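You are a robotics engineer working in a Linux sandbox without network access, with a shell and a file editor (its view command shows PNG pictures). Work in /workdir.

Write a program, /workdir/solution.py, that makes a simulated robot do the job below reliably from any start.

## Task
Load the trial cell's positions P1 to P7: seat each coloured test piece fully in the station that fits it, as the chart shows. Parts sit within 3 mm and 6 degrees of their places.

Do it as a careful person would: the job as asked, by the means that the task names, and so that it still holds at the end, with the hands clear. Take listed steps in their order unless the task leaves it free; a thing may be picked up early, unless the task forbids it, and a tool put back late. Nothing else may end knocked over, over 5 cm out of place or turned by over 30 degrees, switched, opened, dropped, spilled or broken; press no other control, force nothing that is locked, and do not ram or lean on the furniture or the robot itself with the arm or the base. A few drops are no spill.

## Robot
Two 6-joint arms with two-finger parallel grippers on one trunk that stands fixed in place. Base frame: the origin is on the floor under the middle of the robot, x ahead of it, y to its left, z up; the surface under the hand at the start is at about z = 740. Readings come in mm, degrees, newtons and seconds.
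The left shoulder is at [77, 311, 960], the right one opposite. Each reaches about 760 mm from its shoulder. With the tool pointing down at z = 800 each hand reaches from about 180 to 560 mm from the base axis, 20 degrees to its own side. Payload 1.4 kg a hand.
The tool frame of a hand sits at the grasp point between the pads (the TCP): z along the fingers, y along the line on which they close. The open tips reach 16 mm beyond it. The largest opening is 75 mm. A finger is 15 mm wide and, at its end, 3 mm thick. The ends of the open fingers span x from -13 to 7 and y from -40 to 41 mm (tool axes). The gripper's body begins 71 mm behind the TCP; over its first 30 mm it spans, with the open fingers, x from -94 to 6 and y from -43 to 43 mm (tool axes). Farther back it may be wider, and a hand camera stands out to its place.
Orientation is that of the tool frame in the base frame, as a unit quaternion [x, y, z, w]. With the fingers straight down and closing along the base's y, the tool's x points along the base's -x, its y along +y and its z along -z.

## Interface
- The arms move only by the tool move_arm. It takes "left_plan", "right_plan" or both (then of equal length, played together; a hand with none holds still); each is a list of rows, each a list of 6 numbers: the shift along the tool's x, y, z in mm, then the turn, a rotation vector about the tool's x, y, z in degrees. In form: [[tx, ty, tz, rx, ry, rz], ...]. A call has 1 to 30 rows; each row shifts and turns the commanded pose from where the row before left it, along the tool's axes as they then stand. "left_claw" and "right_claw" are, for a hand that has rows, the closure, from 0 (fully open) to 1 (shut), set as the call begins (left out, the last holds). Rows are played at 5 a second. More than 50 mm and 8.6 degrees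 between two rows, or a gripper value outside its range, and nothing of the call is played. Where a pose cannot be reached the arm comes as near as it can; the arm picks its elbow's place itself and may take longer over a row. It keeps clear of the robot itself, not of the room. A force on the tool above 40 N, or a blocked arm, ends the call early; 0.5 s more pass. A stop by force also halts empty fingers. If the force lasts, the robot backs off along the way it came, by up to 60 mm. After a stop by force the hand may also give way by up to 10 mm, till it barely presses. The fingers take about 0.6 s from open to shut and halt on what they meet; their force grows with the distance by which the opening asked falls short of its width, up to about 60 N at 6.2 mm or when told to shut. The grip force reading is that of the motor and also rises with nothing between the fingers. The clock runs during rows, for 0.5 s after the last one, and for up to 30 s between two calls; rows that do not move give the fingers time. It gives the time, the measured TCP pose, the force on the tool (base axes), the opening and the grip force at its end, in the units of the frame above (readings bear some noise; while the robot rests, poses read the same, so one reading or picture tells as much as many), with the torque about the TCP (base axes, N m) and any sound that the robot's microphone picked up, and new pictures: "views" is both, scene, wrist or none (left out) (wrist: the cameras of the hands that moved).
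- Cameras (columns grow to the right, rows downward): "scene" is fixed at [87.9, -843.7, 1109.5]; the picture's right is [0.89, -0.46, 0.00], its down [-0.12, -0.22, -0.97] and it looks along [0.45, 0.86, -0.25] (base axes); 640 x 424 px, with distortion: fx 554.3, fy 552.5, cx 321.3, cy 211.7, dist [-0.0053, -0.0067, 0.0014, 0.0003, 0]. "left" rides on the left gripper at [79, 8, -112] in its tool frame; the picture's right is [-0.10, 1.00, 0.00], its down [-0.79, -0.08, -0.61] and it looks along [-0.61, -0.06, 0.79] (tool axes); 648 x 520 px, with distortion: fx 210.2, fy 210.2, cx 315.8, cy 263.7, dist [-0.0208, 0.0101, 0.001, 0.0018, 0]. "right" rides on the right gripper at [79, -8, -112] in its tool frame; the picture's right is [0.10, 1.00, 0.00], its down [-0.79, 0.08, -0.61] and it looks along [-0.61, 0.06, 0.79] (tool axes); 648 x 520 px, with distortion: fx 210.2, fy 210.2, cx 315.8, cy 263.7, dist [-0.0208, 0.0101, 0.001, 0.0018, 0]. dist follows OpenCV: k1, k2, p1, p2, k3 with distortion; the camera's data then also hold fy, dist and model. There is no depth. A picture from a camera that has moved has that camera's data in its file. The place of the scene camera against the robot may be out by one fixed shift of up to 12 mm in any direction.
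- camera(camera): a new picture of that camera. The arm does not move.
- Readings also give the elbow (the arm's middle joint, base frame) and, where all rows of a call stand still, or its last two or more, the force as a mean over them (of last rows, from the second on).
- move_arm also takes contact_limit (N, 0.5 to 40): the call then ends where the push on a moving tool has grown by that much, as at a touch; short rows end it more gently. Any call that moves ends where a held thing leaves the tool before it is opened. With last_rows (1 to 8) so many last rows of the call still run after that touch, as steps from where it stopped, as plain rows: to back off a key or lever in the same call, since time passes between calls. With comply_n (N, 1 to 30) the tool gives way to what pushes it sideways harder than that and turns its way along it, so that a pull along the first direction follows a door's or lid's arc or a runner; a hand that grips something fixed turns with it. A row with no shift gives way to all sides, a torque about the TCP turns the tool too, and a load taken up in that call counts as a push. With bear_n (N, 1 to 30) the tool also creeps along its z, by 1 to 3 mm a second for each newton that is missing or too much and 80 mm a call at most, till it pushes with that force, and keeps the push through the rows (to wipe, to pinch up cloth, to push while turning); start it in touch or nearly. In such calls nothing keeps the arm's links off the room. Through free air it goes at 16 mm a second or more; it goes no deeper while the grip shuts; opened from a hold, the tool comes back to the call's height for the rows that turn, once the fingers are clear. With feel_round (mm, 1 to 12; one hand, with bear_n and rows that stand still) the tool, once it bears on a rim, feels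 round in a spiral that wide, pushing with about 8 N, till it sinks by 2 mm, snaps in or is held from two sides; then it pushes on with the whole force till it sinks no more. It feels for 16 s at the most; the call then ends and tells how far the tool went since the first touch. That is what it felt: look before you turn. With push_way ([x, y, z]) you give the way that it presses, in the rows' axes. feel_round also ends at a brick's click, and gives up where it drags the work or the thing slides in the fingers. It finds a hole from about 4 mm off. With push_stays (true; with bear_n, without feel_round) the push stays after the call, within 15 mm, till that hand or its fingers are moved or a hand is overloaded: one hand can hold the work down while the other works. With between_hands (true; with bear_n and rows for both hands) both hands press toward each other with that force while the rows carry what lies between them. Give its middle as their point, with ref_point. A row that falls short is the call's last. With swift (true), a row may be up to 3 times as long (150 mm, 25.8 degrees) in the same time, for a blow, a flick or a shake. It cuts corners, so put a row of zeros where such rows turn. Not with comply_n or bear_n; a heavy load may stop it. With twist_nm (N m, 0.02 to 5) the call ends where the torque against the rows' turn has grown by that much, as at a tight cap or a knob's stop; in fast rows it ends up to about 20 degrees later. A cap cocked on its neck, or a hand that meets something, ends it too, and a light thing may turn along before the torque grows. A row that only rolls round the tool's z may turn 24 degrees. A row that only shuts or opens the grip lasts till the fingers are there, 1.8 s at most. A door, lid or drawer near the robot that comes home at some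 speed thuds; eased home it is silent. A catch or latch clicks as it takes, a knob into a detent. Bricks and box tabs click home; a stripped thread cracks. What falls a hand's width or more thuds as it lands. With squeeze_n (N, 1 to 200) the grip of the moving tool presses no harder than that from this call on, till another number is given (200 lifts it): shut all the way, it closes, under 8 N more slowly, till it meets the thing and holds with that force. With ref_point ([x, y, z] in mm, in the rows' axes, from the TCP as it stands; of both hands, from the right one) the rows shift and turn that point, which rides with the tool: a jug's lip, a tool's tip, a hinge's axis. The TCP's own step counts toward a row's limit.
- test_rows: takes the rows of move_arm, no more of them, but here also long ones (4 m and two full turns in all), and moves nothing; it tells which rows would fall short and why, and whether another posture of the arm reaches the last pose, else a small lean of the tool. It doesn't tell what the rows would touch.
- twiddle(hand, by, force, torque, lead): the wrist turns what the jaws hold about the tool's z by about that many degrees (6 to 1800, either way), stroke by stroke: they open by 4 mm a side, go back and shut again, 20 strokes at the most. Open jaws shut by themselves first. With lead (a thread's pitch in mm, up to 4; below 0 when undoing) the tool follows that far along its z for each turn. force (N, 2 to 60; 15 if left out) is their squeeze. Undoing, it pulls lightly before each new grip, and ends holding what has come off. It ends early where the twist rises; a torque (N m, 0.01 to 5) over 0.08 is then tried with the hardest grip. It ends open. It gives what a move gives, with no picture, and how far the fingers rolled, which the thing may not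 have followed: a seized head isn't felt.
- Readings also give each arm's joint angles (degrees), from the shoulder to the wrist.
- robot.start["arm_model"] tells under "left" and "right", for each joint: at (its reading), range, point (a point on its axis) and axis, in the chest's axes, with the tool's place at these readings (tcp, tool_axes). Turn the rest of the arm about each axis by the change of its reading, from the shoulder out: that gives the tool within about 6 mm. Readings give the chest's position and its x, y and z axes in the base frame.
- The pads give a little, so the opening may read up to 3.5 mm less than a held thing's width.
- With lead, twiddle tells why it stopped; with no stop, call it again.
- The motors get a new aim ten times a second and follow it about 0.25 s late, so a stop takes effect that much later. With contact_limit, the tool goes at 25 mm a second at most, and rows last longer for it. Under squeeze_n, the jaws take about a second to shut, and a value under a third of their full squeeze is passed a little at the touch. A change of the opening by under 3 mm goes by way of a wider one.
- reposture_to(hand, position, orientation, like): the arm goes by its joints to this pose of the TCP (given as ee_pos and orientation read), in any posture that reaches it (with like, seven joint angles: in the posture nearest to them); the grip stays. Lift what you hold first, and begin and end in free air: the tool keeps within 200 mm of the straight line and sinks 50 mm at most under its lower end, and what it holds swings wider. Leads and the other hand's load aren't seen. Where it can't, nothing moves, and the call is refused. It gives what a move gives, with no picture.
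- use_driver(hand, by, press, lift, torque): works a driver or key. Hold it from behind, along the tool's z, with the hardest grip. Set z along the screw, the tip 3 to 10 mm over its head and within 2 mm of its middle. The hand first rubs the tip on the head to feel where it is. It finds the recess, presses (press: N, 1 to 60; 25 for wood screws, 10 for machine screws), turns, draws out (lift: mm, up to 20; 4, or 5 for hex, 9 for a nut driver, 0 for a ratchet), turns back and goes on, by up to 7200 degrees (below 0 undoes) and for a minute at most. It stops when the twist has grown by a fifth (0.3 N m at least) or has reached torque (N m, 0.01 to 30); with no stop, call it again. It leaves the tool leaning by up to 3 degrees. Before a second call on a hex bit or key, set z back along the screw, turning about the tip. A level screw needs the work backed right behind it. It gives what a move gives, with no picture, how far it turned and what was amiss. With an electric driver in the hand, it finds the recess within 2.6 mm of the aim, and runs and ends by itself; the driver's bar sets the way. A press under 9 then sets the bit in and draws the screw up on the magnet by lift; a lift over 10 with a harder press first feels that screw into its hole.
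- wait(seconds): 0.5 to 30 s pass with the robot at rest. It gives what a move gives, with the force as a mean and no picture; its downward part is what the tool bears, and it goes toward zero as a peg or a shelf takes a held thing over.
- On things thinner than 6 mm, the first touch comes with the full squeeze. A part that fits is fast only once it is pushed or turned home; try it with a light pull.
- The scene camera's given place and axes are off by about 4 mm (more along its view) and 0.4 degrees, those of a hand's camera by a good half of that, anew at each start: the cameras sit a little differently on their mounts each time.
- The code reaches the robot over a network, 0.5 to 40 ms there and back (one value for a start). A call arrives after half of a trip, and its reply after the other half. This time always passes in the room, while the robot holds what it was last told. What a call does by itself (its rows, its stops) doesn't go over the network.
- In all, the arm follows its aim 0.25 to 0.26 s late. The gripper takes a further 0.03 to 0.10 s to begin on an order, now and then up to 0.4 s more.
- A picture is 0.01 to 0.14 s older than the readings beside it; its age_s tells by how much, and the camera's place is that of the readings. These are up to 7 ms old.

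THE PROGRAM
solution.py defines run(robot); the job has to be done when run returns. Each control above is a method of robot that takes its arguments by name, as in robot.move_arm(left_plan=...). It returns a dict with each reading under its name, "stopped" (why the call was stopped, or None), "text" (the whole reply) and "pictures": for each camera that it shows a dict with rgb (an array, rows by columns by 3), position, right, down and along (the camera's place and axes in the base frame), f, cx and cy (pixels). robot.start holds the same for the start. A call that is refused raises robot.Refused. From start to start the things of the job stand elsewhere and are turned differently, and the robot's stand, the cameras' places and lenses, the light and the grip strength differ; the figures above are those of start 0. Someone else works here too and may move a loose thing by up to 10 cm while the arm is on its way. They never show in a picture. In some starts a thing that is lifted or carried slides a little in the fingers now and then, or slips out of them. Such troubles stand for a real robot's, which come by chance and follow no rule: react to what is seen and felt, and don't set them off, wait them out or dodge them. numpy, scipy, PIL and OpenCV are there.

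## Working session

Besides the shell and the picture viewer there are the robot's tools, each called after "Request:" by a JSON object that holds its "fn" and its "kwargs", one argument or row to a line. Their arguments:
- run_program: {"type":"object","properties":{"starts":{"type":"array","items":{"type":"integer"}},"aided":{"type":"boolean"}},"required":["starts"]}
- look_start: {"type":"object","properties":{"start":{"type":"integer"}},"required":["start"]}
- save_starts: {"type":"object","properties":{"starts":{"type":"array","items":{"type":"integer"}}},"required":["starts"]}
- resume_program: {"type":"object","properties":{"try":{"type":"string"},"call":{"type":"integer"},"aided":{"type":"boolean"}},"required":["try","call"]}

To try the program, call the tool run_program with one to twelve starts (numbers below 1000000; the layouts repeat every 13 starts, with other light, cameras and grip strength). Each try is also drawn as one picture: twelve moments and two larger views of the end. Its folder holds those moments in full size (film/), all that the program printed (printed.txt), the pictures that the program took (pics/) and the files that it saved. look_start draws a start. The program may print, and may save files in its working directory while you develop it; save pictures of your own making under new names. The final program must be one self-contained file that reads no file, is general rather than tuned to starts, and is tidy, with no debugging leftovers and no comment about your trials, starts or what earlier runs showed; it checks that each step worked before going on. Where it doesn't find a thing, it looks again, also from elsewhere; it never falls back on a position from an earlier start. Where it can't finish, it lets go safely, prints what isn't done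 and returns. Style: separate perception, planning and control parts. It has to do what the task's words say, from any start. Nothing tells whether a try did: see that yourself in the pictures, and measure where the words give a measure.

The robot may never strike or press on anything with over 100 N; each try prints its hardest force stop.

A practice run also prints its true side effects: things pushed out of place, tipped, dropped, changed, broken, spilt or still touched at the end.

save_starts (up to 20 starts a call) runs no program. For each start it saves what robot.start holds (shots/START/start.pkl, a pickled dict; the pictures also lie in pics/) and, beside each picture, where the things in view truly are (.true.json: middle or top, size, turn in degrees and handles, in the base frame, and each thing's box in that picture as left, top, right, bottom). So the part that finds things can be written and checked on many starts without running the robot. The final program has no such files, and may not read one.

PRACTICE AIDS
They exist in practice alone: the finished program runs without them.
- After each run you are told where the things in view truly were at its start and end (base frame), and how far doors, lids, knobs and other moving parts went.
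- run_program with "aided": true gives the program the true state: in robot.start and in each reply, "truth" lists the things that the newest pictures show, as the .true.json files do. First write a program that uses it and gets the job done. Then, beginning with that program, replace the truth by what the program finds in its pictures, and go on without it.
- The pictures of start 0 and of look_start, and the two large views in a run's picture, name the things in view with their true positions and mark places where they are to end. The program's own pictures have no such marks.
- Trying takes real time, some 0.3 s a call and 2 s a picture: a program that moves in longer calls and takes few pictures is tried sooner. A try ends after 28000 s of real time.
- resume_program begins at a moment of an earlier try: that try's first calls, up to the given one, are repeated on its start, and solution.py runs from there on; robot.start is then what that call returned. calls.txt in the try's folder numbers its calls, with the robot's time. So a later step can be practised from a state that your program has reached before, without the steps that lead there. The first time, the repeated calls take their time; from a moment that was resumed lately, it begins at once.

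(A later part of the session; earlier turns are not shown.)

```bash
cd /workdir && cat src/30_vision.py; cat dev/hooks.py dev/build.py dev/sm.py
```

```text
# ====================================================================================== perception

GAMMA = 2.2


def white_of(picture):
    """The colour that grey has in this camera."""
    rgb = picture["rgb"].reshape(-1, 3).astype(np.float32)
    grey = rgb[(rgb.min(1) > 50) & (rgb.max(1) < 245) & (np.ptp(rgb, axis=1) < .25 * rgb.max(1))]
    return np.median(grey / grey.mean(1, keepdims=True), 0) if len(grey) else np.ones(3, np.float32)


class View:
    """A picture with its lens, its pose in the cell and the things that hide parts of it."""

    def __init__(self, picture, white):
        self.light = cv2.GaussianBlur((picture["rgb"].astype(np.float32) / white) ** GAMMA, (0, 0), .5)
        self.image = self.light ** (1 / GAMMA)
        self.size = np.array(self.image.shape[1::-1])
        self.focal = np.array([picture["f"], picture.get("fy", picture["f"])])
        self.centre = np.array([picture["cx"], picture["cy"]])
        self.lens = np.array(picture.get("dist", [0] * 5), float)
        left, _, right = np.linalg.svd(np.array([picture[key] for key in ("right", "down", "along")]).T)
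        self.given = shift(*picture["position"])
        self.given[:3, :3] = left @ right
        self.pose = self.given
        self.robot = []         # the robot's own solids, in the camera's frame
        self.registered = False

    def pixels(self, local):
        flat = local[..., :2] / np.maximum(local[..., 2:], 1.)
        x, y = flat[..., 0], flat[..., 1]
        k1, k2, p1, p2, k3 = self.lens
        r2 = np.minimum(x * x + y * y, 6)
        gain = 1 + r2 * (k1 + r2 * (k2 + r2 * k3))
        bent = np.stack([x * gain + 2 * p1 * x * y + p2 * (r2 + 2 * x * x),
                         y * gain + 2 * p2 * x * y + p1 * (r2 + 2 * y * y)], -1)
        return np.clip(bent * self.focal + self.centre, -2e4, 2e4)

    def shows(self, local):
        uv = self.pixels(local)
        inside = (uv > 4).all(-1) & (uv < self.size - 5).all(-1)
        return inside & (norm(local[..., :2], axis=-1) < 2.2 * local[..., 2])

    def project(self, points):
        return self.pixels(carry(inv(self.pose), points))

    def grain(self, pose):
        """Millimetres per pixel at a thing with this pose."""
        return norm(pose[:3, 3] - self.pose[:3, 3]) / self.focal[0]

    def on_level(self, uv, z):
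        """Where a pixel's ray meets a level plane of the cell; None if it does not."""
        matrix = np.c_[np.diag(np.r_[self.focal, 0])[:, :2], np.r_[self.centre, 1]]
        flat = cv2.undistortPoints(np.array(uv, float).reshape(1, 1, 2), matrix, self.lens).ravel()
        way = self.pose[:3, :3] @ np.r_[flat, 1]
        length = (z - self.pose[Z, 3]) / way[Z]
        return self.pose[:3, 3] + length * way if length > 0 else None

    def sample(self, image, uv):
        uv = uv.astype(np.float32)
        return cv2.remap(image, uv[..., 0], uv[..., 1], cv2.INTER_LINEAR, borderMode=cv2.BORDER_REPLICATE)

    def cover(self, solids, pose=None, grow=0):
        """Mask of solids that are given in the cell, or in a frame with this pose in the camera."""
        mask = np.zeros(self.size[::-1], np.uint8)
        pose = inv(self.pose) if pose is None else pose
        for solid in solids:
            local = carry(pose, solid.corners)
            if (local[:, Z] > 5).any():
                behind = local[:, Z] <= 5
                local = np.vstack([local[~behind], *(towards_lens(local[~behind], b) for b in local[behind])])
                fill_hull(mask, self.pixels(local))
        return cv2.dilate(mask, np.ones((2 * grow + 1,) * 2, np.uint8)) > 0

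    @cached_property
    def robot_mask(self):
        return self.cover(self.robot, EYE, grow=1)

    @cached_property
    def hsv(self):
        return cv2.cvtColor(self.image / 255, cv2.COLOR_RGB2HSV)

    def hue_match(self, hue, tolerance):
        off = np.abs((self.hsv[..., 0] - hue + 180) % 360 - 180)
        return ramp(off, 1.25 * tolerance, .75 * tolerance) * ramp(self.hsv[..., 2], .04, .1)

    def tint(self, piece):
        """How much each pixel has the piece's colour, from 0 to 1; None for the white piece."""
        if piece.hue is None:
            return None
        saturation = self.hsv[..., 1]
        gaps = [abs(piece.hue - other.hue) for other in PIECES if other is not piece and other.hue is not None]
        tint = self.hue_match(piece.hue, min(30, min(gaps) / 2)) * ramp(saturation, .2, .38)
        if abs(piece.hue - PLATE_HUE) < 30:
            tint = np.where(self.cover([PLATE], grow=2), tint * ramp(saturation, .48, .62), tint)
        return tint

    def level_map(self, image, xs, ys, z):
        """The image as it would lie on a level plane of the cell, and which of that is in view."""
        x, y = np.meshgrid(xs, ys, indexing="ij")
        local = carry(inv(self.pose), np.stack([x, y, np.full_like(x, z)], -1))
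        return self.sample(image.astype(np.float32), self.pixels(local)), self.shows(local)


def towards_lens(points, behind):
    """Where the lines from the points to one behind the camera come close to the lens."""
    part = (points[:, Z:] - 5) / (points[:, Z:] - behind[Z])
    return points + part * (behind - points)


def fill_hull(mask, uv, value=1):
    hull = cv2.convexHull(np.round(uv * 8).astype(np.int32))
    cv2.fillConvexPoly(mask, hull, value, shift=3)


# ---- fitting a shape to the edges in a picture

EDGE_NOISE = .7


@dataclass
class Fit:
    change: np.ndarray       # the correction that was found, as a pose
    information: np.ndarray  # how firmly the picture fixes it
    quality: float           # the share of the expected edge points that lie on an edge
    count: int


def find_edges(view, uv, normals, kinds, reach, tint=None, outer=None):
    """The offset along each normal to the likeliest edge, and that edge's strength."""
    steps = np.arange(-reach - 1.5, reach + 1.51, .5)
    across = uv[:, None] + steps[:, None] * normals[:, None]
    tangents = (normals[:, ::-1] * [1, -1])[:, None]
    linear = sum(view.sample(view.light, across + k * tangents) for k in (-1, 0, 1)) / 3
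    profile = linear ** (1 / GAMMA)
    slope = profile[:, 3:-1] - profile[:, 1:-3]
    strength = np.sqrt(np.square(slope).mean(2))
    strength[kinds == BRIGHT_INSIDE] = slope[kinds == BRIGHT_INSIDE].mean(2).clip(0)
    light = np.pad(profile[kinds == BRIGHT_LINE].mean(2), ((0, 0), (2, 2)), mode="edge")
    strength[kinds == BRIGHT_LINE] = (light[:, 4:-4] - np.maximum(light[:, :-8], light[:, 8:])).clip(0)
    offsets, middle = steps[3:-3], strength[:, 1:-1]
    peaks = (middle >= strength[:, :-2]) & (middle > strength[:, 2:]) & (middle > 3.5)
    score = peaks * np.sqrt(middle) * np.exp(-.5 * (offsets / (.6 * reach)) ** 2)
    if tint is not None:
        colour = view.sample(tint, across)
        fall = (colour[:, :-6] - colour[:, 6:]).clip(0)
        score *= np.where(outer[:, None], .25 + fall, 1)
    rows, best = np.arange(len(uv)), score.argmax(1)
    found, peak = score[rows, best] > 0, middle[rows, best]
    # A lens blurs light, not grey values: the edge's true middle is where the light changes fastest.
    steepness = np.where((kinds == BRIGHT_LINE)[:, None], strength, norm(linear[:, 3:-1] - linear[:, 1:-3], axis=2))
    best = np.clip(best - 1 + steepness[rows[:, None], best[:, None] + [0, 1, 2]].argmax(1), 0, len(offsets) - 1)
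    before, top, after = (steepness[rows, best + k] for k in range(3))
    between = np.clip(.25 * (before - after) / np.minimum(before - 2 * top + after, -1e-6), -.25, .25)
    return np.where(found, offsets[best] + between, 0), np.where(found, peak, 0)


def fit_edges(view, shape, pivot, placing, covariance, reaches, blockers=(), tint=None, start=None):
    """Finds the change for which the shape, at pivot @ change @ placing in the camera, fits the picture.

    The covariance tells how large a change is likely; blockers are solids in the camera's frame."""
    prior = inv(covariance)
    change = np.zeros(6) if start is None else np.array(start, float)
    for turn, reach in enumerate(reaches):
        in_pivot = pose_of(change) @ placing
        in_camera = pivot @ in_pivot
        if turn in (0, len(reaches) - 2):
            points, along, kinds, outer = shape.edges_seen_from(inv(in_camera)[:3, 3])
            local = carry(in_camera, points)
            seen = np.flatnonzero(view.shows(local))
            for solid in (*view.robot, *blockers):
                seen = seen[~solid.hides(np.zeros(3), local[seen])]
            points, along, kinds, outer = points[seen], along[seen], kinds[seen], outer[seen]
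        if len(points) < 12:
            return Fit(EYE, np.zeros((6, 6)), 0., 0)
        local = carry(in_camera, points)
        uv = view.pixels(local)
        normals = unit(view.pixels(carry(in_camera, points + .5 * along)) - uv)[:, ::-1] * [1, -1]
        offsets, strength = find_edges(view, uv, normals, kinds, reach, tint, outer)
        pull = normals * view.focal / local[:, Z:]
        pull = np.c_[pull, -dot(pull, local[:, :2]) / local[:, Z]] @ pivot[:3, :3]
        slopes = np.c_[pull, np.radians(np.cross(carry(in_pivot, points) - change[:3], pull))]
        trust = ramp(strength, 0, 25) * np.where(kinds >= BRIGHT_INSIDE, 3, 1) / EDGE_NOISE ** 2
        step = np.zeros(6)
        for width in (.5, .5, .3, .2, .2, .2):
            weighted = slopes.T * trust / (1 + ((offsets - slopes @ step) / (width * reach)) ** 2)
            information = weighted @ slopes
            step = np.linalg.solve(information + prior, weighted @ offsets - prior @ change)
        change += step
    on_edge = (strength > 0) & (np.abs(offsets - slopes @ step) < .8)
    quality = np.average(on_edge, weights=np.where(kinds >= BRIGHT_INSIDE, 3, 1))
    return Fit(pose_of(change), information, quality, len(points))


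# ---- finding the cell

CELL_QUALITY = .6


def plate_guesses(views, distance, yaws, count):
    """Where the blue plate may be, as poses in the frame in which the views' poses are given."""
    step, half = 5., 300.
    axis = np.arange(-distance - half, distance + half + 1, step)
    evidence = np.zeros((len(axis), len(axis)), np.float32)
    for view in views:
        blue = view.hue_match(PLATE_HUE, 30) * ramp(view.hsv[..., 1], .14, .26)
        flat, shown = view.level_map((blue - .25) * ~view.robot_mask, axis, axis, 0.)
        evidence += flat * shown
    x, y = np.meshgrid(*[np.arange(-half, half + 1, step)] * 2, indexing="ij")
    guesses = []
    for yaw in yaws:
        cos, sin = spin(Z, yaw)[:2, X]
        u, v = x * cos + y * sin, y * cos - x * sin
        beyond = np.maximum(np.maximum(PLATE_X[0] - u, u - PLATE_X[1]), np.abs(v) - PLATE_Y[1])
        template = np.select([beyond < 0, beyond < 30], [1, -1.5]).astype(np.float32)
        score = cv2.matchTemplate(evidence, template, cv2.TM_CCORR)
        i, j = np.unravel_index(score.argmax(), score.shape)
        guesses.append((score[i, j], shift(axis[i] + half, axis[j] + half) @ spin(Z, yaw)))
    return [pose for _, pose in sorted(guesses, key=lambda guess: -guess[0])[:count]]


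def search_cell(view, distance, yaws):
    """The camera's pose in the cell, when its present estimate may be far off."""
    fits = []
    for guess in plate_guesses([view], distance, yaws, 3):
        pivot = inv(view.pose) @ guess
        for nudge in ((0, 0, 0), (8, 0, 0), (-8, 0, 0), (0, 8, 0), (0, -8, 0), (0, 0, 2), (0, 0, -2)):
            fit = fit_edges(view, CELL, pivot, EYE, spread(30, 30, 20, 4, 4, 4), (12, 9, 6, 4, 3, 2, 2),
                            start=np.r_[nudge[:2], 0, 0, 0, nudge[2]])
            fits.append((fit.quality * (fit.count > 150), inv(pivot @ fit.change)))
            if fits[-1][0] > CELL_QUALITY + .1:
                return fits[-1]
    return max(fits, key=lambda found: found[0])


def find_mount(view, tool, opening):
    """The camera's true pose on its hand, from the outline of the fingers."""
    nominal = inv(tool) @ view.given
    fit = fit_edges(view, finger_shape(opening), EYE, inv(nominal), spread(3, 3, 3, .25, .25, .25),
                    (14, 10, 6, 4, 3, 2, 2))
    dbg("mount", fit)
    return nominal @ inv(fit.change)


class Calibration:
    """Where the cell stands and how the arms differ from their readings, learnt from pictures."""

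    ARM_USUAL = np.r_[np.zeros(6), .55, .25, .45, .39, 0, 0, 0, .2, .2]   # offsets, sag, wind-up
    ARM_SPREAD = np.r_[np.full(6, 2.5), np.full(3, .5), np.full(6, .15)]
    LEFT_OVER = spread(.7, .7, .7, .17, .17, .17)

    def __init__(self):
        self.prior = inv(spread(30, 30, 10, .25, .35, 4, *self.ARM_SPREAD, *self.ARM_SPREAD))
        self.restart(EYE)

    def restart(self, cell):
        self.usual = np.r_[cell[:3, 3], vector_of(spin(Y, .6) @ cell)[3:], self.ARM_USUAL, self.ARM_USUAL]
        self.values, self.covariance = self.usual.copy(), inv(self.prior)
        self.sightings = {hand: [] for hand in SIDES}

    @property
    def cell(self):
        return pose_of(self.values[:6])

    def joint_error(self, hand, joints, lag=0., values=None):
        """True joint angles less their readings; lag is the reading less the command."""
        values = self.values if values is None else values
        arm = values[..., 6:21] if hand == "left" else values[..., 21:]
        sag = np.insert(arm[..., 6:9] * gravity_levers(hand, joints), [0, 3, 3], 0, axis=-1)
        return arm[..., :6] + sag + arm[..., 9:] * lag

    def tool(self, hand, joints, lag=0., values=None):
        """The tool's true pose in the cell at these readings."""
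        cell = pose_of((self.values if values is None else values)[..., :6])
        return inv(cell) @ tool_at(hand, joints + self.joint_error(hand, joints, lag, values))

    def readings_for(self, hand, tool):
        true = joints_for(hand, self.cell @ tool)
        return true - self.joint_error(hand, true)

    def linearised(self, hand, joints, lag, mount, measured):
        """The cameras' modelled poses against the measured ones, and the slopes of that."""
        trials = self.values + np.vstack([np.zeros(len(self.values)), .01 * np.eye(len(self.values))])
        misses = vector_of(inv(measured) @ self.tool(hand, joints, lag, trials[:, None]) @ mount)
        return misses[0], np.moveaxis(misses[1:] - misses[0], 0, -1) / .01

    def camera(self, hand, joints, lag, mount):
        """The expected pose of a hand's camera, and its covariance."""
        pose = self.tool(hand, joints, lag) @ mount
        slopes = self.linearised(hand, joints[None], lag[None], mount, pose)[1][0]
        return pose, slopes @ self.covariance @ slopes.T + 2 * self.LEFT_OVER

    def add(self, hand, joints, lag, mount, measured, information):
        weight = information @ inv(np.eye(6) + self.LEFT_OVER @ information)
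        self.sightings[hand].append((joints, lag, mount, measured, weight))
        for _ in range(2):
            normal, pull = self.prior.copy(), self.prior @ (self.usual - self.values)
            for name, sightings in self.sightings.items():
                if sightings:
< truncated lines 303-318 >
....., 0])
    weight, at_elbow, at_bend = dot((points - shoulder_of(hand))[..., :2], np.stack([np.cos(heading), np.sin(heading)], -1))
    return np.stack([(weight - SHOULDER_OUT) / 400, (weight - at_elbow) / 250, (weight - at_bend) / 100], -1)


# ---- finding the pieces

PIECE_QUALITY, HELD_QUALITY = .5, .72


@dataclass
class Sighting:
    pose: np.ndarray
    score: float
    grain: float    # mm per pixel

    @property
    def worth(self):
        return self.score - .08 * self.grain


def floor_under(x, y):
    """The level on which a loose piece would rest here."""
    return np.where((PLATE_X[0] < x) & (x < PLATE_X[1]) & (np.abs(y) < PLATE_Y[1]), 0., TABLE_LEVEL)


def on_table(x, y):
    """Whether a loose piece may be here: on the table and not in the chart."""
    return (TABLE_X[0] < x) & (x < TABLE_X[1]) & (np.abs(y) < TABLE_Y[1]) & ((x < 230) | (np.abs(y) > 380))


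def resting(piece, turn, x, y):
    """The pose of a piece that lies at this place under this turn."""
    return shift(x, y, floor_under(x, y) - carry(turn, piece.shape.corners)[:, Z].min()) @ turn


def stencil(view, piece, pose):
    """A mask of the piece's outline, and its corner in the picture."""
    outlines = [view.project(carry(pose, solid.corners)) for solid in piece.shape.solids]
    corner = np.floor(np.vstack(outlines).min(0))
    mask = np.zeros(np.clip(np.vstack(outlines).max(0) - corner + 2, 2, 400).astype(int)[::-1], np.float32)
    for outline in outlines:
        fill_hull(mask, outline - corner)
    return mask, corner


def colour_patches(view, piece, tint, area):
    """Places within the area where the picture has about a piece's worth of its colour."""
    patches = cv2.morphologyEx((tint > .5).astype(np.uint8), cv2.MORPH_OPEN, np.ones((2, 2)))
    _, _, sizes, middles = cv2.connectedComponentsWithStats(cv2.morphologyEx(patches, cv2.MORPH_CLOSE, np.ones((3, 3))))
    places = []
    for size, uv in zip(sizes[1:, cv2.CC_STAT_AREA], middles[1:]):
        place = view.on_level(uv, TABLE_LEVEL + 22) if size > 15 else None
        if place is not None and on_table(*place[:2]) and (area[0] < place[:2]).all() and (place[:2] < area[1]).all():
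            share = size / stencil(view, piece, resting(piece, EYE, *place[:2]))[0].sum().clip(1)
            if .15 < share < 3.5:
                places.append((abs(np.log(share)), place))
    return [place for _, place in sorted(places, key=lambda entry: entry[0])[:3]]


def coloured_guesses(view, piece, tint, hidden, area):
    """Resting poses of a coloured piece, each with how well its outline covers the colour."""
    if abs(piece.hue - RAIL_HUE) < 30:
        tint = tint * ~view.cover(RAIL_FRAME, grow=2)
    turns = [spin(Z, yaw) @ rest for k, rest in enumerate(piece.rests)
             for yaw in (np.arange(0, 180, 15.) if k else piece.yaws)]
    for middle in colour_patches(view, piece, tint, area):
        span = int(90 * view.focal[0] / max(carry(inv(view.pose), middle[None])[0, Z], 60)) + 6
        origin = np.round(view.project(middle[None])[0]) - span
        window = np.stack(np.meshgrid(*[np.arange(2 * span)] * 2), -1) + origin
        inside = (window >= 0).all(-1) & (window < view.size).all(-1)
        colour, bare = (view.sample(image.astype(np.float32), window) * inside for image in (tint, (1 - tint) * ~hidden))
        guesses = []
        for turn in turns:
            pose = resting(piece, turn, *middle[:2])
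            mask, corner = stencil(view, piece, pose)
            if max(mask.shape) >= 2 * span:
                continue
            hits, misses = (cv2.matchTemplate(image, mask, cv2.TM_CCORR) for image in (colour, bare))
            row, column = np.unravel_index((hits - .7 * misses).argmax(), hits.shape)
            near = colour[max(row - 6, 0):row + mask.shape[0] + 6, max(column - 6, 0):column + mask.shape[1] + 6]
            place = view.on_level(view.project(pose[None, :3, 3])[0] + origin + [column, row] - corner, pose[Z, 3])
            if place is not None:
                overlap = hits[row, column] / max(near.sum() + misses[row, column], .6 * mask.sum())
                guesses.append((overlap, resting(piece, turn, *place[:2])))
        yield from sorted(guesses, key=lambda guess: -guess[0])[:5]


def white_guesses(view, piece, hidden, area):
    """Resting poses of the link: its top is brighter than all round it, with two dark holes if upright."""
    step, border = 2., 20
    xs, ys = (np.arange(low - border * step, high + border * step, step) for low, high in area.T)
    x, y = np.meshgrid(xs[border:-border], ys[border:-border], indexing="ij")
    brightness = np.where(hidden, np.nan, view.image.min(2) + 10)
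    guesses = []
    for floor in (TABLE_LEVEL, 0.):
        light, shown = view.level_map(brightness, xs, ys, floor + 23)
        light = np.log(np.where(shown, light, np.nan))
        possible = on_table(x, y) & (floor_under(x, y) == floor)
        for yaw in np.arange(0, 180, 10.) if possible.any() else ():
            def at(*points):
                offsets = border + np.round(np.array(points) @ spin(Z, yaw)[:2, :2].T / step).astype(int)
                return np.array([light[i:i + x.shape[0], j:j + x.shape[1]] for i, j in offsets])

            def darker(points, contrast):
                return np.nan_to_num(np.clip((face - at(*points)) / contrast, -1, 1), nan=.3)

            face = at((0, 0), (7, 5), (7, -5), (-7, 5), (-7, -5)).min(0)
            ring = darker([(u, v) for u in (-22, 0, 22) for v in (-17, 17)] + [(-38, 0), (38, 0)], .1).mean(0)
            upright = .55 * ring + .45 * darker([(-19, 0), (19, 0)], .3).min(0)
            lying = .9 * ring - darker([(-26, 0), (-17, 0), (17, 0), (26, 0)], .15).max(0).clip(0)
            for rest, score in zip(piece.rests, (upright, lying)):
                score = cv2.blur(np.where(possible & np.isfinite(face), score, 0).astype(np.float32), (2, 2))
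                best = np.unravel_index(score.argmax(), score.shape)
                guesses.append((score[best], resting(piece, spin(Z, yaw) @ rest, x[best], y[best])))
    return sorted(guesses, key=lambda guess: -guess[0])[:5]


def refine_piece(view, piece, pose, covariance, reaches, others, tint, start=None):
    """Fits a piece that is near this pose in the cell; the covariance is in the cell's axes."""
    to_camera, middle = inv(view.pose), shift(*pose[:3, 3])
    near = [solid for solid in (*CELL.solids, *others) if norm(solid.middle - pose[:3, 3]) < solid.radius + 200]
    fit = fit_edges(view, piece.shape, to_camera @ middle, inv(middle) @ pose, covariance, reaches,
                    [solid.placed(to_camera) for solid in near], tint, start)
    return middle @ fit.change @ inv(middle) @ pose, fit


def find_piece(view, piece, others=(), near=None, radius=130.):
    """The best sighting of a loose piece in this view, or None. Others are solids that may hide it."""
    area = np.array([TABLE_X, TABLE_Y]).T if near is None else np.array([near[:2] - radius, near[:2] + radius])
    tint = view.tint(piece)
    hidden = view.robot_mask | view.cover([*CELL.solids, *RAIL_FRAME, *others], grow=1)
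    guesses = white_guesses(view, piece, hidden, area) if tint is None else coloured_guesses(view, piece, tint, hidden, area)
    sightings = []
    for likeness, guess in guesses:
        if likeness > .5:
            pose, fit = refine_piece(view, piece, guess, spread(8, 8, 1, .3, .3, 12), (5, 4, 3, 2, 2), others, tint)
            grain = view.grain(pose)
            doubt = .06 * grain * (pose[Z, Z] < .9)
            if fit.quality > PIECE_QUALITY:
                sightings.append(Sighting(pose, (likeness + fit.quality) / 2 - doubt, grain))
    return max(sightings, key=lambda sighting: sighting.score, default=None)
import os,pickle,time,atexit,traceback
cv2.setNumThreads(1)
np.set_printoptions(precision=1,suppress=True,linewidth=170)
_S=dict(t=0,n=0,log=[],views=0,robot=None)
def _out(*a):
    with open('log.txt','a') as f: print(f"{_S['t']:6.1f}",*a,file=f)
def _rec(*a):
    with open('rec.pkl','ab') as f: pickle.dump((_S['t'],)+a,f)
def _crop(view,piece,pose,tag):
    """pose: piece in cell"""
    uv=view.project(pose[None,:3,3])[0];r=int(np.clip(55*view.focal[0]/max(norm(pose[:3,3]-view.pose[:3,3]),60),25,90))
    k=300/(2*r);M=np.array([[k,0,150-k*uv[0]],[0,k,150-k*uv[1]]])
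    im=cv2.warpAffine(view.image,M,(300,300),flags=cv2.INTER_CUBIC).clip(0,255);im=(255*(im/255)**.7).astype(np.uint8)
    for shape,P,col in((CELL,EYE,(0,255,255)),(piece.shape,pose,(0,255,0) if piece.hue!=135 else (255,0,0))):
        pts=shape.edges_seen_from((inv(P)@view.pose)[:3,3])[0];loc=carry(inv(view.pose)@P,pts);ok=view.shows(loc)
        for s in list(view.robot)+([x.placed(inv(view.pose)@pose) for x in piece.shape.solids] if shape is CELL else []): ok&=~s.hides(np.zeros(3),loc)
        for p in view.pixels(loc[ok])*k+M[:,2]:
            if np.abs(p).max()<400: cv2.circle(im,tuple((p*8).astype(int)),4,col,-1,cv2.LINE_AA,3)
    cv2.putText(im,f"{_S['views']} {tag}",(3,14),0,.45,(255,255,0));os.makedirs('dbg',exist_ok=True)
    _S['n']+=1;cv2.imwrite(f"dbg/{_S['n']:03d}_v{_S['views']}_{tag.split()[0]}_{piece.name.split()[-1]}.jpg",im[...,::-1])
def _truth(piece):
    for t in _S.get('truth') or []:
        if t['name'].split()[-1]==piece.name.split()[-1]: return f"T{t['centre']} y{t['yaw']} t{t['tilt']}"
    return ''
def dbg(kind,*a):
    if kind=='start':
        r=_S['robot']=a[0]
        if 'truth' in r.start:
            cam=r.camera
            def camera(**k):
                rep=cam(**k);_S['truth']=rep.get('truth');return rep
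            try: r.camera=camera
            except Exception as e: _out('nohook',e)
        return
    if _S['robot'] is None: return
    if kind=='sent':
        arm=a[0];_S['t']=arm.reply['t']
        _rec('sent',arm.hand,arm.joints,arm.command,arm.reply[arm.hand+'_wrist_force'],arm.reply[arm.hand+'_moment'],arm.weight,arm.opening)
        if arm.reply['stopped']: _out('STOP',arm.reply['text'][:400])
    elif kind=='mount': _out('mount',vector_of(a[0].change),round(a[0].quality,2))
    elif kind=='view':
        ob,hand,view,fit,exp,pic=a;_S['views']+=1;arm=ob.arms[hand]
        _out(f"v{_S['views']} {hand[0]} q{fit.quality:.2f} n{fit.count}",vector_of(fit.change),'' if view.registered else 'UNREG')
        _rec('view',_S['views'],hand,{**{k:v for k,v in pic.items() if k!='rgb'},'png':cv2.imencode('.png',pic['rgb'])[1]},ob.whites[hand],exp@inv(fit.change) if view.registered else exp,fit.information,view.registered,ob.mounts[hand],arm.joints,arm.command,arm.opening,{p.name:v for p,v in ob.places.items()},ob.calibration.values)
    elif kind=='spot':
        view,piece,s=a
        if s is not None and s.grain<1.1: _crop(view,piece,s.pose,f'spot {s.score:.2f}');_out('  spot',piece.name,f'{s.score:.2f}',vector_of(s.pose));_rec('spot',_S['views'],piece.name,s.pose,s.score)
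    elif kind=='track':
        view,piece,s=a;_crop(view,piece,s.pose,f'track {s.score:.2f}');_out('  track',piece.name,f'{s.score:.2f}',vector_of(s.pose),_truth(piece));_rec('track',_S['views'],piece.name,s.pose,s.score)
    elif kind=='held':
        ob,view,hand,piece,g,fit,slid=a;g=held=g.pose;q=fit.quality;change=fit.change;P=view.pose@inv(ob.mounts[hand])@held
        _crop(view,piece,P,f'held {q:.2f}');_out(f'  held q{q:.2f} chg',vector_of(change),'SLID' if slid else '',P[:3,3],_truth(piece));_rec('held',_S['views'],piece.name,held,g,q,slid,_S.get('truth'))
    elif kind=='station':
        view,piece,pose,fit=a;_crop(view,piece,pose,f'station {fit.quality:.2f}');_out('  STATION',piece.name,f'q{fit.quality:.2f} n{fit.count}',vector_of(inv(piece.seat)@pose),_truth(piece));_rec('station',_S['views'],piece.name,pose,fit.quality)
    elif kind=='follow':
        arm,aim,ways=a;_rec('follow',arm.hand,aim,ways,arm.joints,arm.command,arm.weight,arm.gripped)
    elif kind=='shake':
        arm,q,st,f=a;_rec('shake',arm.hand,q,st,f,arm.joints,arm.command,arm.weight,arm.droop.copy())
    elif kind=='tap':
        arm,ch,tp,bf=a;_rec('tap',arm.hand,ch,tp,bf,arm.joints,arm.command)
    elif kind=='swing':
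        arm,an,bf=a;_rec('swing',arm.hand,an,bf,arm.joints,arm.command,arm.weight)
    elif kind=='pick': _out('  pick',a[0].name,f'h{a[1]:.0f}',a[2])
    elif kind=='gripped':
        hand,piece,plan,before=a;_out('GRIP',piece.name,hand.arm.opening,'want',plan.pinch.width,'at',before[:3,3]);_rec('gripped',piece.name,before,hand.arm.opening)
    elif kind in('line_up','inside','lowered','pressed'): _out(' ',kind,a[1],'F',a[0].arm.reply[a[0].name+'_wrist_force']);_rec(kind,a[0].piece.name,a[1])
    elif kind=='plan':
        job,piece,plan=a;_out('PLAN',piece.name,plan.hand,f'lean {np.degrees(np.arccos(-plan.tool[2,2])):.0f} w{plan.pinch.width:.0f} c{plan.cost:.1f}',plan.tool[:3,3],'->',None if plan.goal is None else plan.goal[:3,3])
    elif kind=='surveyed':
        j=a[0];c=j.observer.calibration;_out('cell',c.values[:6],'L',c.values[6:15],'R',c.values[21:30])
        for p,s in j.observer.sightings.items(): _out('  ',p.name,(c.cell@s.pose)[:3,3],f'{s.score:.2f} {s.grain:.1f}')
    else: _out(kind,*a)
"""python3 dev/build.py [final] : src/*.py -> solution.py (dev: with hooks) and dev/sol.py"""
import glob,sys,re
src=''.join(open(f).read() for f in sorted(glob.glob('/workdir/src/*.py')))
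dev=src+'\n\n'+open('/workdir/dev/hooks.py').read()
open('/workdir/dev/sol.py','w').write(dev)
if 'final' in sys.argv: open('/workdir/solution.py','w').write(''.join(l for l in src.splitlines(True) if not l.strip().startswith('dbg(')))
elif 'dev' in sys.argv: open('/workdir/solution.py','w').write(dev)
"""condensed log: python3 dev/sm.py 014 [start]"""
import sys,glob,re,numpy as np
def nums(l): return [float(x) for x in re.search(r'\[([^\]]*)\]',l).group(1).replace(',',' ').split()]
for d in sorted(glob.glob(f'/workdir/runs/{sys.argv[1]}_start{sys.argv[2] if len(sys.argv)>2 else "*"}')):
    print('==',d.split('/')[-1]);cur=''
    for l in open(d+'/log.txt'):
        w=l.split()
        if len(w)<2: continue
        k=w[1]
        if k=='PLAN':
            if cur: print(cur)
            cur=f"{float(w[0]):4.0f} {w[3]} {w[4][0]} l{w[6]} {w[7]} {w[8]}"+('' if l.strip().endswith('None') else ' RELAY')+' '
        elif k=='pick': cur+='p' if 'h0' in l else 'h'
        elif k=='GRIP': cur+=f' G{w[4]} '
        elif k=='held':
            if 'SLID' in l: cur+='[slid %s]'%' '.join('%.0f'%x for x in nums(l))
            elif float(w[2][1:])<.6: cur+='?'
        elif k=='line_up': cur+='u'
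        elif k=='lowered': cur+=' L%.0f'%nums(l)[2]
        elif k=='pressed': cur+=' %.0f'%nums(l)[2]
        elif k=='inside': cur+=' in(%.1f %.1f %.1f) '%tuple(nums(l)[:3])
        elif k=='STATION': cur+=f' S{w[4]}(%.1f %.1f %.1f)'%tuple(nums(l)[:3])
        elif k in('MISHAP','STOP','NOTE'): cur+=f'\n   !!{l.strip()[:150]}\n     '
        elif 'UNREG' in l: cur+='~'
    print(cur);print(open(d+'/printed.txt').read()[-300:] if glob.glob(d+'/printed.txt') else 'running')
```

```bash
cd /workdir && sed -n 298,322p src/30_vision.py; cat dev/rec.py dev/ed.py dev/truth.py; grep -h STOP runs/015_*/log.txt | cut -c1-420 | head -12
```

```text
        self.sightings[hand].append((joints, lag, mount, measured, weight))
        for _ in range(2):
            normal, pull = self.prior.copy(), self.prior @ (self.usual - self.values)
            for name, sightings in self.sightings.items():
                if sightings:
                    *seen, weights = (np.array(column) for column in zip(*sightings))
                    misses, slopes = self.linearised(name, *seen)
                    oddness = np.einsum("ni,nij,nj->n", misses, weights, misses)
                    weights = weights / (1 + oddness / 60 * (len(sightings) > 4))[:, None, None]
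                    weighted = np.einsum("nik,nij->nkj", slopes, weights)
                    normal += np.einsum("nkj,njl->kl", weighted, slopes)
                    pull -= np.einsum("nkj,nj->k", weighted, misses)
            self.covariance = inv(normal)
            self.values = self.values + self.covariance @ pull


def gravity_levers(hand, joints):
    """How far the hand's weight hangs out from joints 2, 3 and 4, against a middling posture."""
    elbow, bend, _, tool = arm_frames(hand, joints)
    points = np.stack([carry(tool, np.array([[-20., 0., -120.]]))[..., 0, :], elbow[..., :3, 3], bend[..., :3, 3]])
    heading = np.radians(-SIDES[hand] * joints[..., 0])
    weight, at_elbow, at_bend = dot((points - shoulder_of(hand))[..., :2], np.stack([np.cos(heading), np.sin(heading)], -1))
    return np.stack([(weight - SHOULDER_OUT) / 400, (weight - at_elbow) / 250, (weight - at_bend) / 100], -1)


import pickle,numpy as np
np.set_printoptions(precision=2,suppress=True,linewidth=170)
def load(run):
    out=[]
    with open(f'/workdir/runs/{run}/rec.pkl','rb') as f:
        while True:
            try: out.append(pickle.load(f))
            except EOFError: break
    return out
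def edit(p,*pairs):
    p='/workdir/'+p;s=open(p).read()
    for a,b in pairs:
        assert s.count(a)==1,(p,a,s.count(a))
        s=s.replace(a,b)
    open(p,'w').write(s)
def between(p,a,b,new):
    p='/workdir/'+p;s=open(p).read();i=s.index(a);j=s.index(b,i) if b else len(s)
    open(p,'w').write(s[:i]+new+s[j:])
import sys; sys.path.insert(0,'/workdir/dev')
from rec import *; import sol; from sol import *
ORI={0:(562,0),1:(612,-50),2:(512,-100),3:(612,50),4:(327,-468),5:(512,0),6:(562,0),7:(512,-100),8:(562,-50),9:(512,-50),10:(512,0),11:(512,100),12:(512,50)}
def true_cell(start):
    k=start%13;return shift(*ORI[k],752)@spin(Z,-45 if k==4 else 0)
def start_of(run): return int(run.split('start')[1])
BY={p.name:p for p in PIECES}
def entry(truth,name):
    for t in truth or []:
        if t['name'].split()[-1]==name.split()[-1]: return t
 241.7 STOP t: 241.7
 444.6 STOP t: 444.6
 451.6 STOP t: 451.6
 457.5 STOP t: 457.5
 463.5 STOP t: 463.5
 495.9 STOP t: 495.9
 527.2 STOP t: 527.2
 558.1 STOP t: 558.1
 587.2 STOP t: 587.2
 620.2 STOP t: 620.2
 653.2 STOP t: 653.2
 659.7 STOP t: 659.7
```

```bash
cd /workdir && cat dev/a21.py | head -60; cat dev/pl.py; cat dev/sh.py dev/vw.py
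```

```text
import sys; sys.path.insert(0,'/workdir/dev')
from truth import *; from vw import make
np.set_printoptions(precision=1,suppress=True,linewidth=200)
cv2.setNumThreads(1)
H=pickle.load(open('/workdir/dev/held.pkl','rb'))
V=[make(s['view']) for s in H[:0]]
cache={}
real=sol.fit_edges
def run(verbose):
    key=None;E=[];ns=0
    for i,s in enumerate(H):
        d=s['view'];p=BY[s['name']];ob=Observer.__new__(Observer);ob.mounts={d['hand']:d['mount']};ob.places={BY[k]:v for k,v in d['places'].items()}
        if key!=(s['run'],s['carry']): key=(s['run'],s['carry']);g=Grasp(s['g0'])
        v=make(d);got={}
        sol.dbg=lambda k,*a:got.update(fit=a[-2],slid=a[-1])
        ob.refine_grasp(v,d['hand'],p,g)
        way=unit(s['c']-d['mount'][:3,3]);e=g.pose[:3,3]-s['c'];P=d['pose']@inv(d['mount'])@g.pose
        tilt=np.degrees(np.arccos(np.clip(abs(P[2,2]),-1,1)))
        E.append([e@way,e@np.cross(way,[0,1,0]),e[1],(tilt-min(s['tilt'],180-s['tilt']))*('shaft' not in s['name'])]);ns+=bool(got['slid'])
        if verbose and (got['slid'] is not False and got['slid']!=False or abs(E[-1][0])>2.3 or abs(E[-1][3])>2.5): print('  ',s['run'],s['n'],s['name'],np.array(E[-1]),'q%.2f'%got['fit'].quality,vector_of(got['fit'].change),got['slid'],'true-g0',s['c']-s['g0'][:3,3])
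    E=np.array(E);print('rms',np.sqrt((E**2).mean(0)).round(2).tolist(),'p95',np.percentile(abs(E),95,0).round(2).tolist(),'slid',ns)
for a in sys.argv[1:]:
    print(a);exec(a,sol.__dict__);run('V' in a)
import sys,json,glob; sys.path.insert(0,'/workdir/dev')
from truth import *
def setup(k):
    C=true_cell(k);cal=Calibration();cal.restart(C);cal.values[3:6]=vector_of(C)[3:]
    th={}
    for f in glob.glob(f'/workdir/shots/{k}/pics/*.true.json'):
        for t in json.load(open(f))['things']: th[t['name'].split()[-1]]=t
    places={}
    for p in PIECES:
        t=th.get(p.name.split()[-1])
        if t: places[p]=inv(C)@shift(*t['centre'])@spin(Z,t['yaw'])
    return Planner(cal,places),places
import sys,glob,cv2,numpy as np
run=sys.argv[1];ims=[]
for k in sys.argv[2:]:
    for f in sorted(glob.glob(f'/workdir/runs/{run}*/dbg/*_v{k}_*.jpg')): ims.append(cv2.imread(f))
c=4 if len(ims)<=12 else 5
while len(ims)%c: ims.append(ims[0]*0)
cv2.imwrite('/workdir/v/g.png',np.vstack([np.hstack(ims[k:k+c]) for k in range(0,len(ims),c)]))
"""python3 dev/vw.py RUN n1 n2 .. -> v/g.png : whole pictures of these views with the cell's edges"""
import sys; sys.path.insert(0,'/workdir/dev')
from rec import *; import sol; from sol import *
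def views(run):
    out={}
    for r in load(run):
        if r[1]=='view':
            _,_,n,h,pic,wh,pose,info,reg,mount,q,c,op,pl,vals=r
            out[n]=dict(t=r[0],hand=h,pic=pic,white=wh,pose=pose,reg=reg,mount=mount,q=q,c=c,op=op,places={p:pl[p.name] for p in PIECES if p.name in pl},vals=vals)
    return out
def make(d):
    pic=dict(d['pic']);pic['rgb']=cv2.imdecode(pic['png'],1);v=View(pic,d['white']);v.pose=d['pose'];v.registered=d['reg']
    v.robot=[s.placed(inv(d['mount'])) for s in hand_solids(d['op'])];return v
def draw(v,shapes,k=1):
    im=(255*(v.image.clip(0,255)/255)**.7).astype(np.uint8);im=cv2.resize(im,None,fx=k,fy=k,interpolation=cv2.INTER_CUBIC)
    for shape,P,col in shapes:
        pts=shape.edges_seen_from((inv(P)@v.pose)[:3,3])[0];loc=carry(inv(v.pose)@P,pts);ok=v.shows(loc)
        for s in v.robot: ok&=~s.hides(np.zeros(3),loc)
        for p in (v.pixels(loc[ok])+.5)*k-.5: cv2.circle(im,tuple((p*8).astype(int)),3,col,-1,cv2.LINE_AA,3)
    return im
if __name__=='__main__':
    V=views(sys.argv[1]);ims=[]
    for n in map(int,sys.argv[2:]):
        v=make(V[n]);ims.append(draw(v,[(CELL,EYE,(0,255,255))]+[(p.shape,P,(0,255,0)) for p,P in V[n]['places'].items()]))
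    while len(ims)%2 and len(ims)>1: ims.append(ims[0]*0)
    cv2.imwrite('/workdir/v/g.png',(np.vstack([np.hstack(ims[k:k+2]) for k in range(0,len(ims),2)]))[...,::-1])
```

```bash
cd /workdir && grep -h -A14 STOP runs/015_start3/log.txt | cut -c1-260 | head -40; grep -h MISHAP runs/015_*/log.txt | cut -c1-300 | sed 's/^ *[0-9.]* //' | sed 's/[0-9.]\+/N/g' | sort | uniq -c
```

```text
 216.7 STOP t: 216.7
left_ee_pos: [497.5, 37.7, 853.7]
left_orientation: [0.283, 0.859, -0.137, 0.404]
left_wrist_force: [3.8, -1.1, -1.1]
left_moment: [-0.03, -0.08, -0.03]
left_gripper_width: 0.1
left_grasp_force: 34.2
left_joint angles: [29.4, 29.5, 0.0, 110.4, -10.1, 84.1, -4.3]
left_elbow: [189.8, 226.3, 1189.5]
right_ee_pos: [264.9, -463.7, 1003.1]
right_orientation: [0.01, 1.0, -0.002, -0.002]
right_wr
 216.7 MISHAP the left arm was stopped: stopped in row 11 (left hand): the held thing left the tool; the commanded pose is now the measured one
 225.0 v33 l q0.80 n1757 [-0.7 -0.6 -0.2  0.1 -0.1  0. ] 
 225.0   STATION blue block q0.50 n105 [ 0.   0.1 -4.5  0.5  0.7  0.3] T[317.0, -17.0, 754.0] y-59.0 t90
--
1163.2 STOP t: 1163.2
left_ee_pos: [268.1, 460.3, 1013.8]
left_orientation: [-0.005, 1.0, 0.004, 0.015]
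left_wrist_force: [-0.8, -0.4, -0.3]
left_moment: [-0.01, 0.0, 0.0]
left_gripper_width: 40.5
left_grasp_force: 0.1
left_joint angles: [-32.9, 4.7, 0.0, 91.7, 81.9, 89.4, -32.2]
left_elbow: [95.2, 320.5, 1224.5]
right_ee_pos: [653.5, -177.6, 776.7]
right_orientation: [-0.056, 0.79, 0.53, 0.301]
right_wrist_f
1163.2 MISHAP the right arm was stopped: stopped in row 9 (right hand): the arm was blocked (hand on something outside); the commanded pose is now the measured one
1167.0 PLAN white link right lean 35 w24 c2.7 [-122.5  -76.1   16.8] -> None
1179.4 v115 r q0.63 n1594 [ 0.7  0.1 -0.2 -0.1  0.2 -0. ] 
--
1579.5 STOP t: 1579.5
left_ee_pos: [262.1, 457.5, 1006.4]
left_orientation: [-0.018, 1.0, 0.006, -0.002]
left_wrist_force: [-0.2, 0.8, -1.3]
left_moment: [0.0, 0.0, -0.03]
left_gripper_width: 53.9
left_grasp_force: 0.0
left_joint angles: [-32.5, 4.6, 0.0, 93.9, 81.4, 90.7, -30.3]
      2 MISHAP the jaws did not close on the orange shaft
      1 MISHAP the left arm was stopped: stopped in row N (left hand): the arm was blocked (hand on something outside); the commanded pose is now the measured one
      1 MISHAP the left arm was stopped: stopped in row N (left hand): the arm was blocked; the commanded pose is now the measured one
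     22 MISHAP the left arm was stopped: stopped in row N (left hand): the force on the tool passed its limit at N N (the readings are from after the stop); the commanded pose is now the measured one
      4 MISHAP the left arm was stopped: stopped in row N (left hand): the held thing left the tool; the commanded pose is now the measured one
      5 MISHAP the orange shaft is not where it was
      1 MISHAP the purple key has moved
      5 MISHAP the purple key is no longer where it was
      3 MISHAP the right arm was stopped: stopped in row N (right hand): the arm was blocked (hand on something outside); the commanded pose is now the measured one
      3 MISHAP the right arm was stopped: stopped in row N (right hand): the force on the tool passed its limit at N N (the readings are from after the stop); the commanded pose is now the measured one
      1 MISHAP the right arm was stopped: stopped in row N (right hand): the held thing left the tool; the commanded pose is now the measured one
      3 MISHAP the right hand cannot reach its aim
      1 MISHAP the white link is no longer where it was
      1 MISHAP the yellow plug cannot be placed as it is held
      3 MISHAP the yellow plug is no longer where it was
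```

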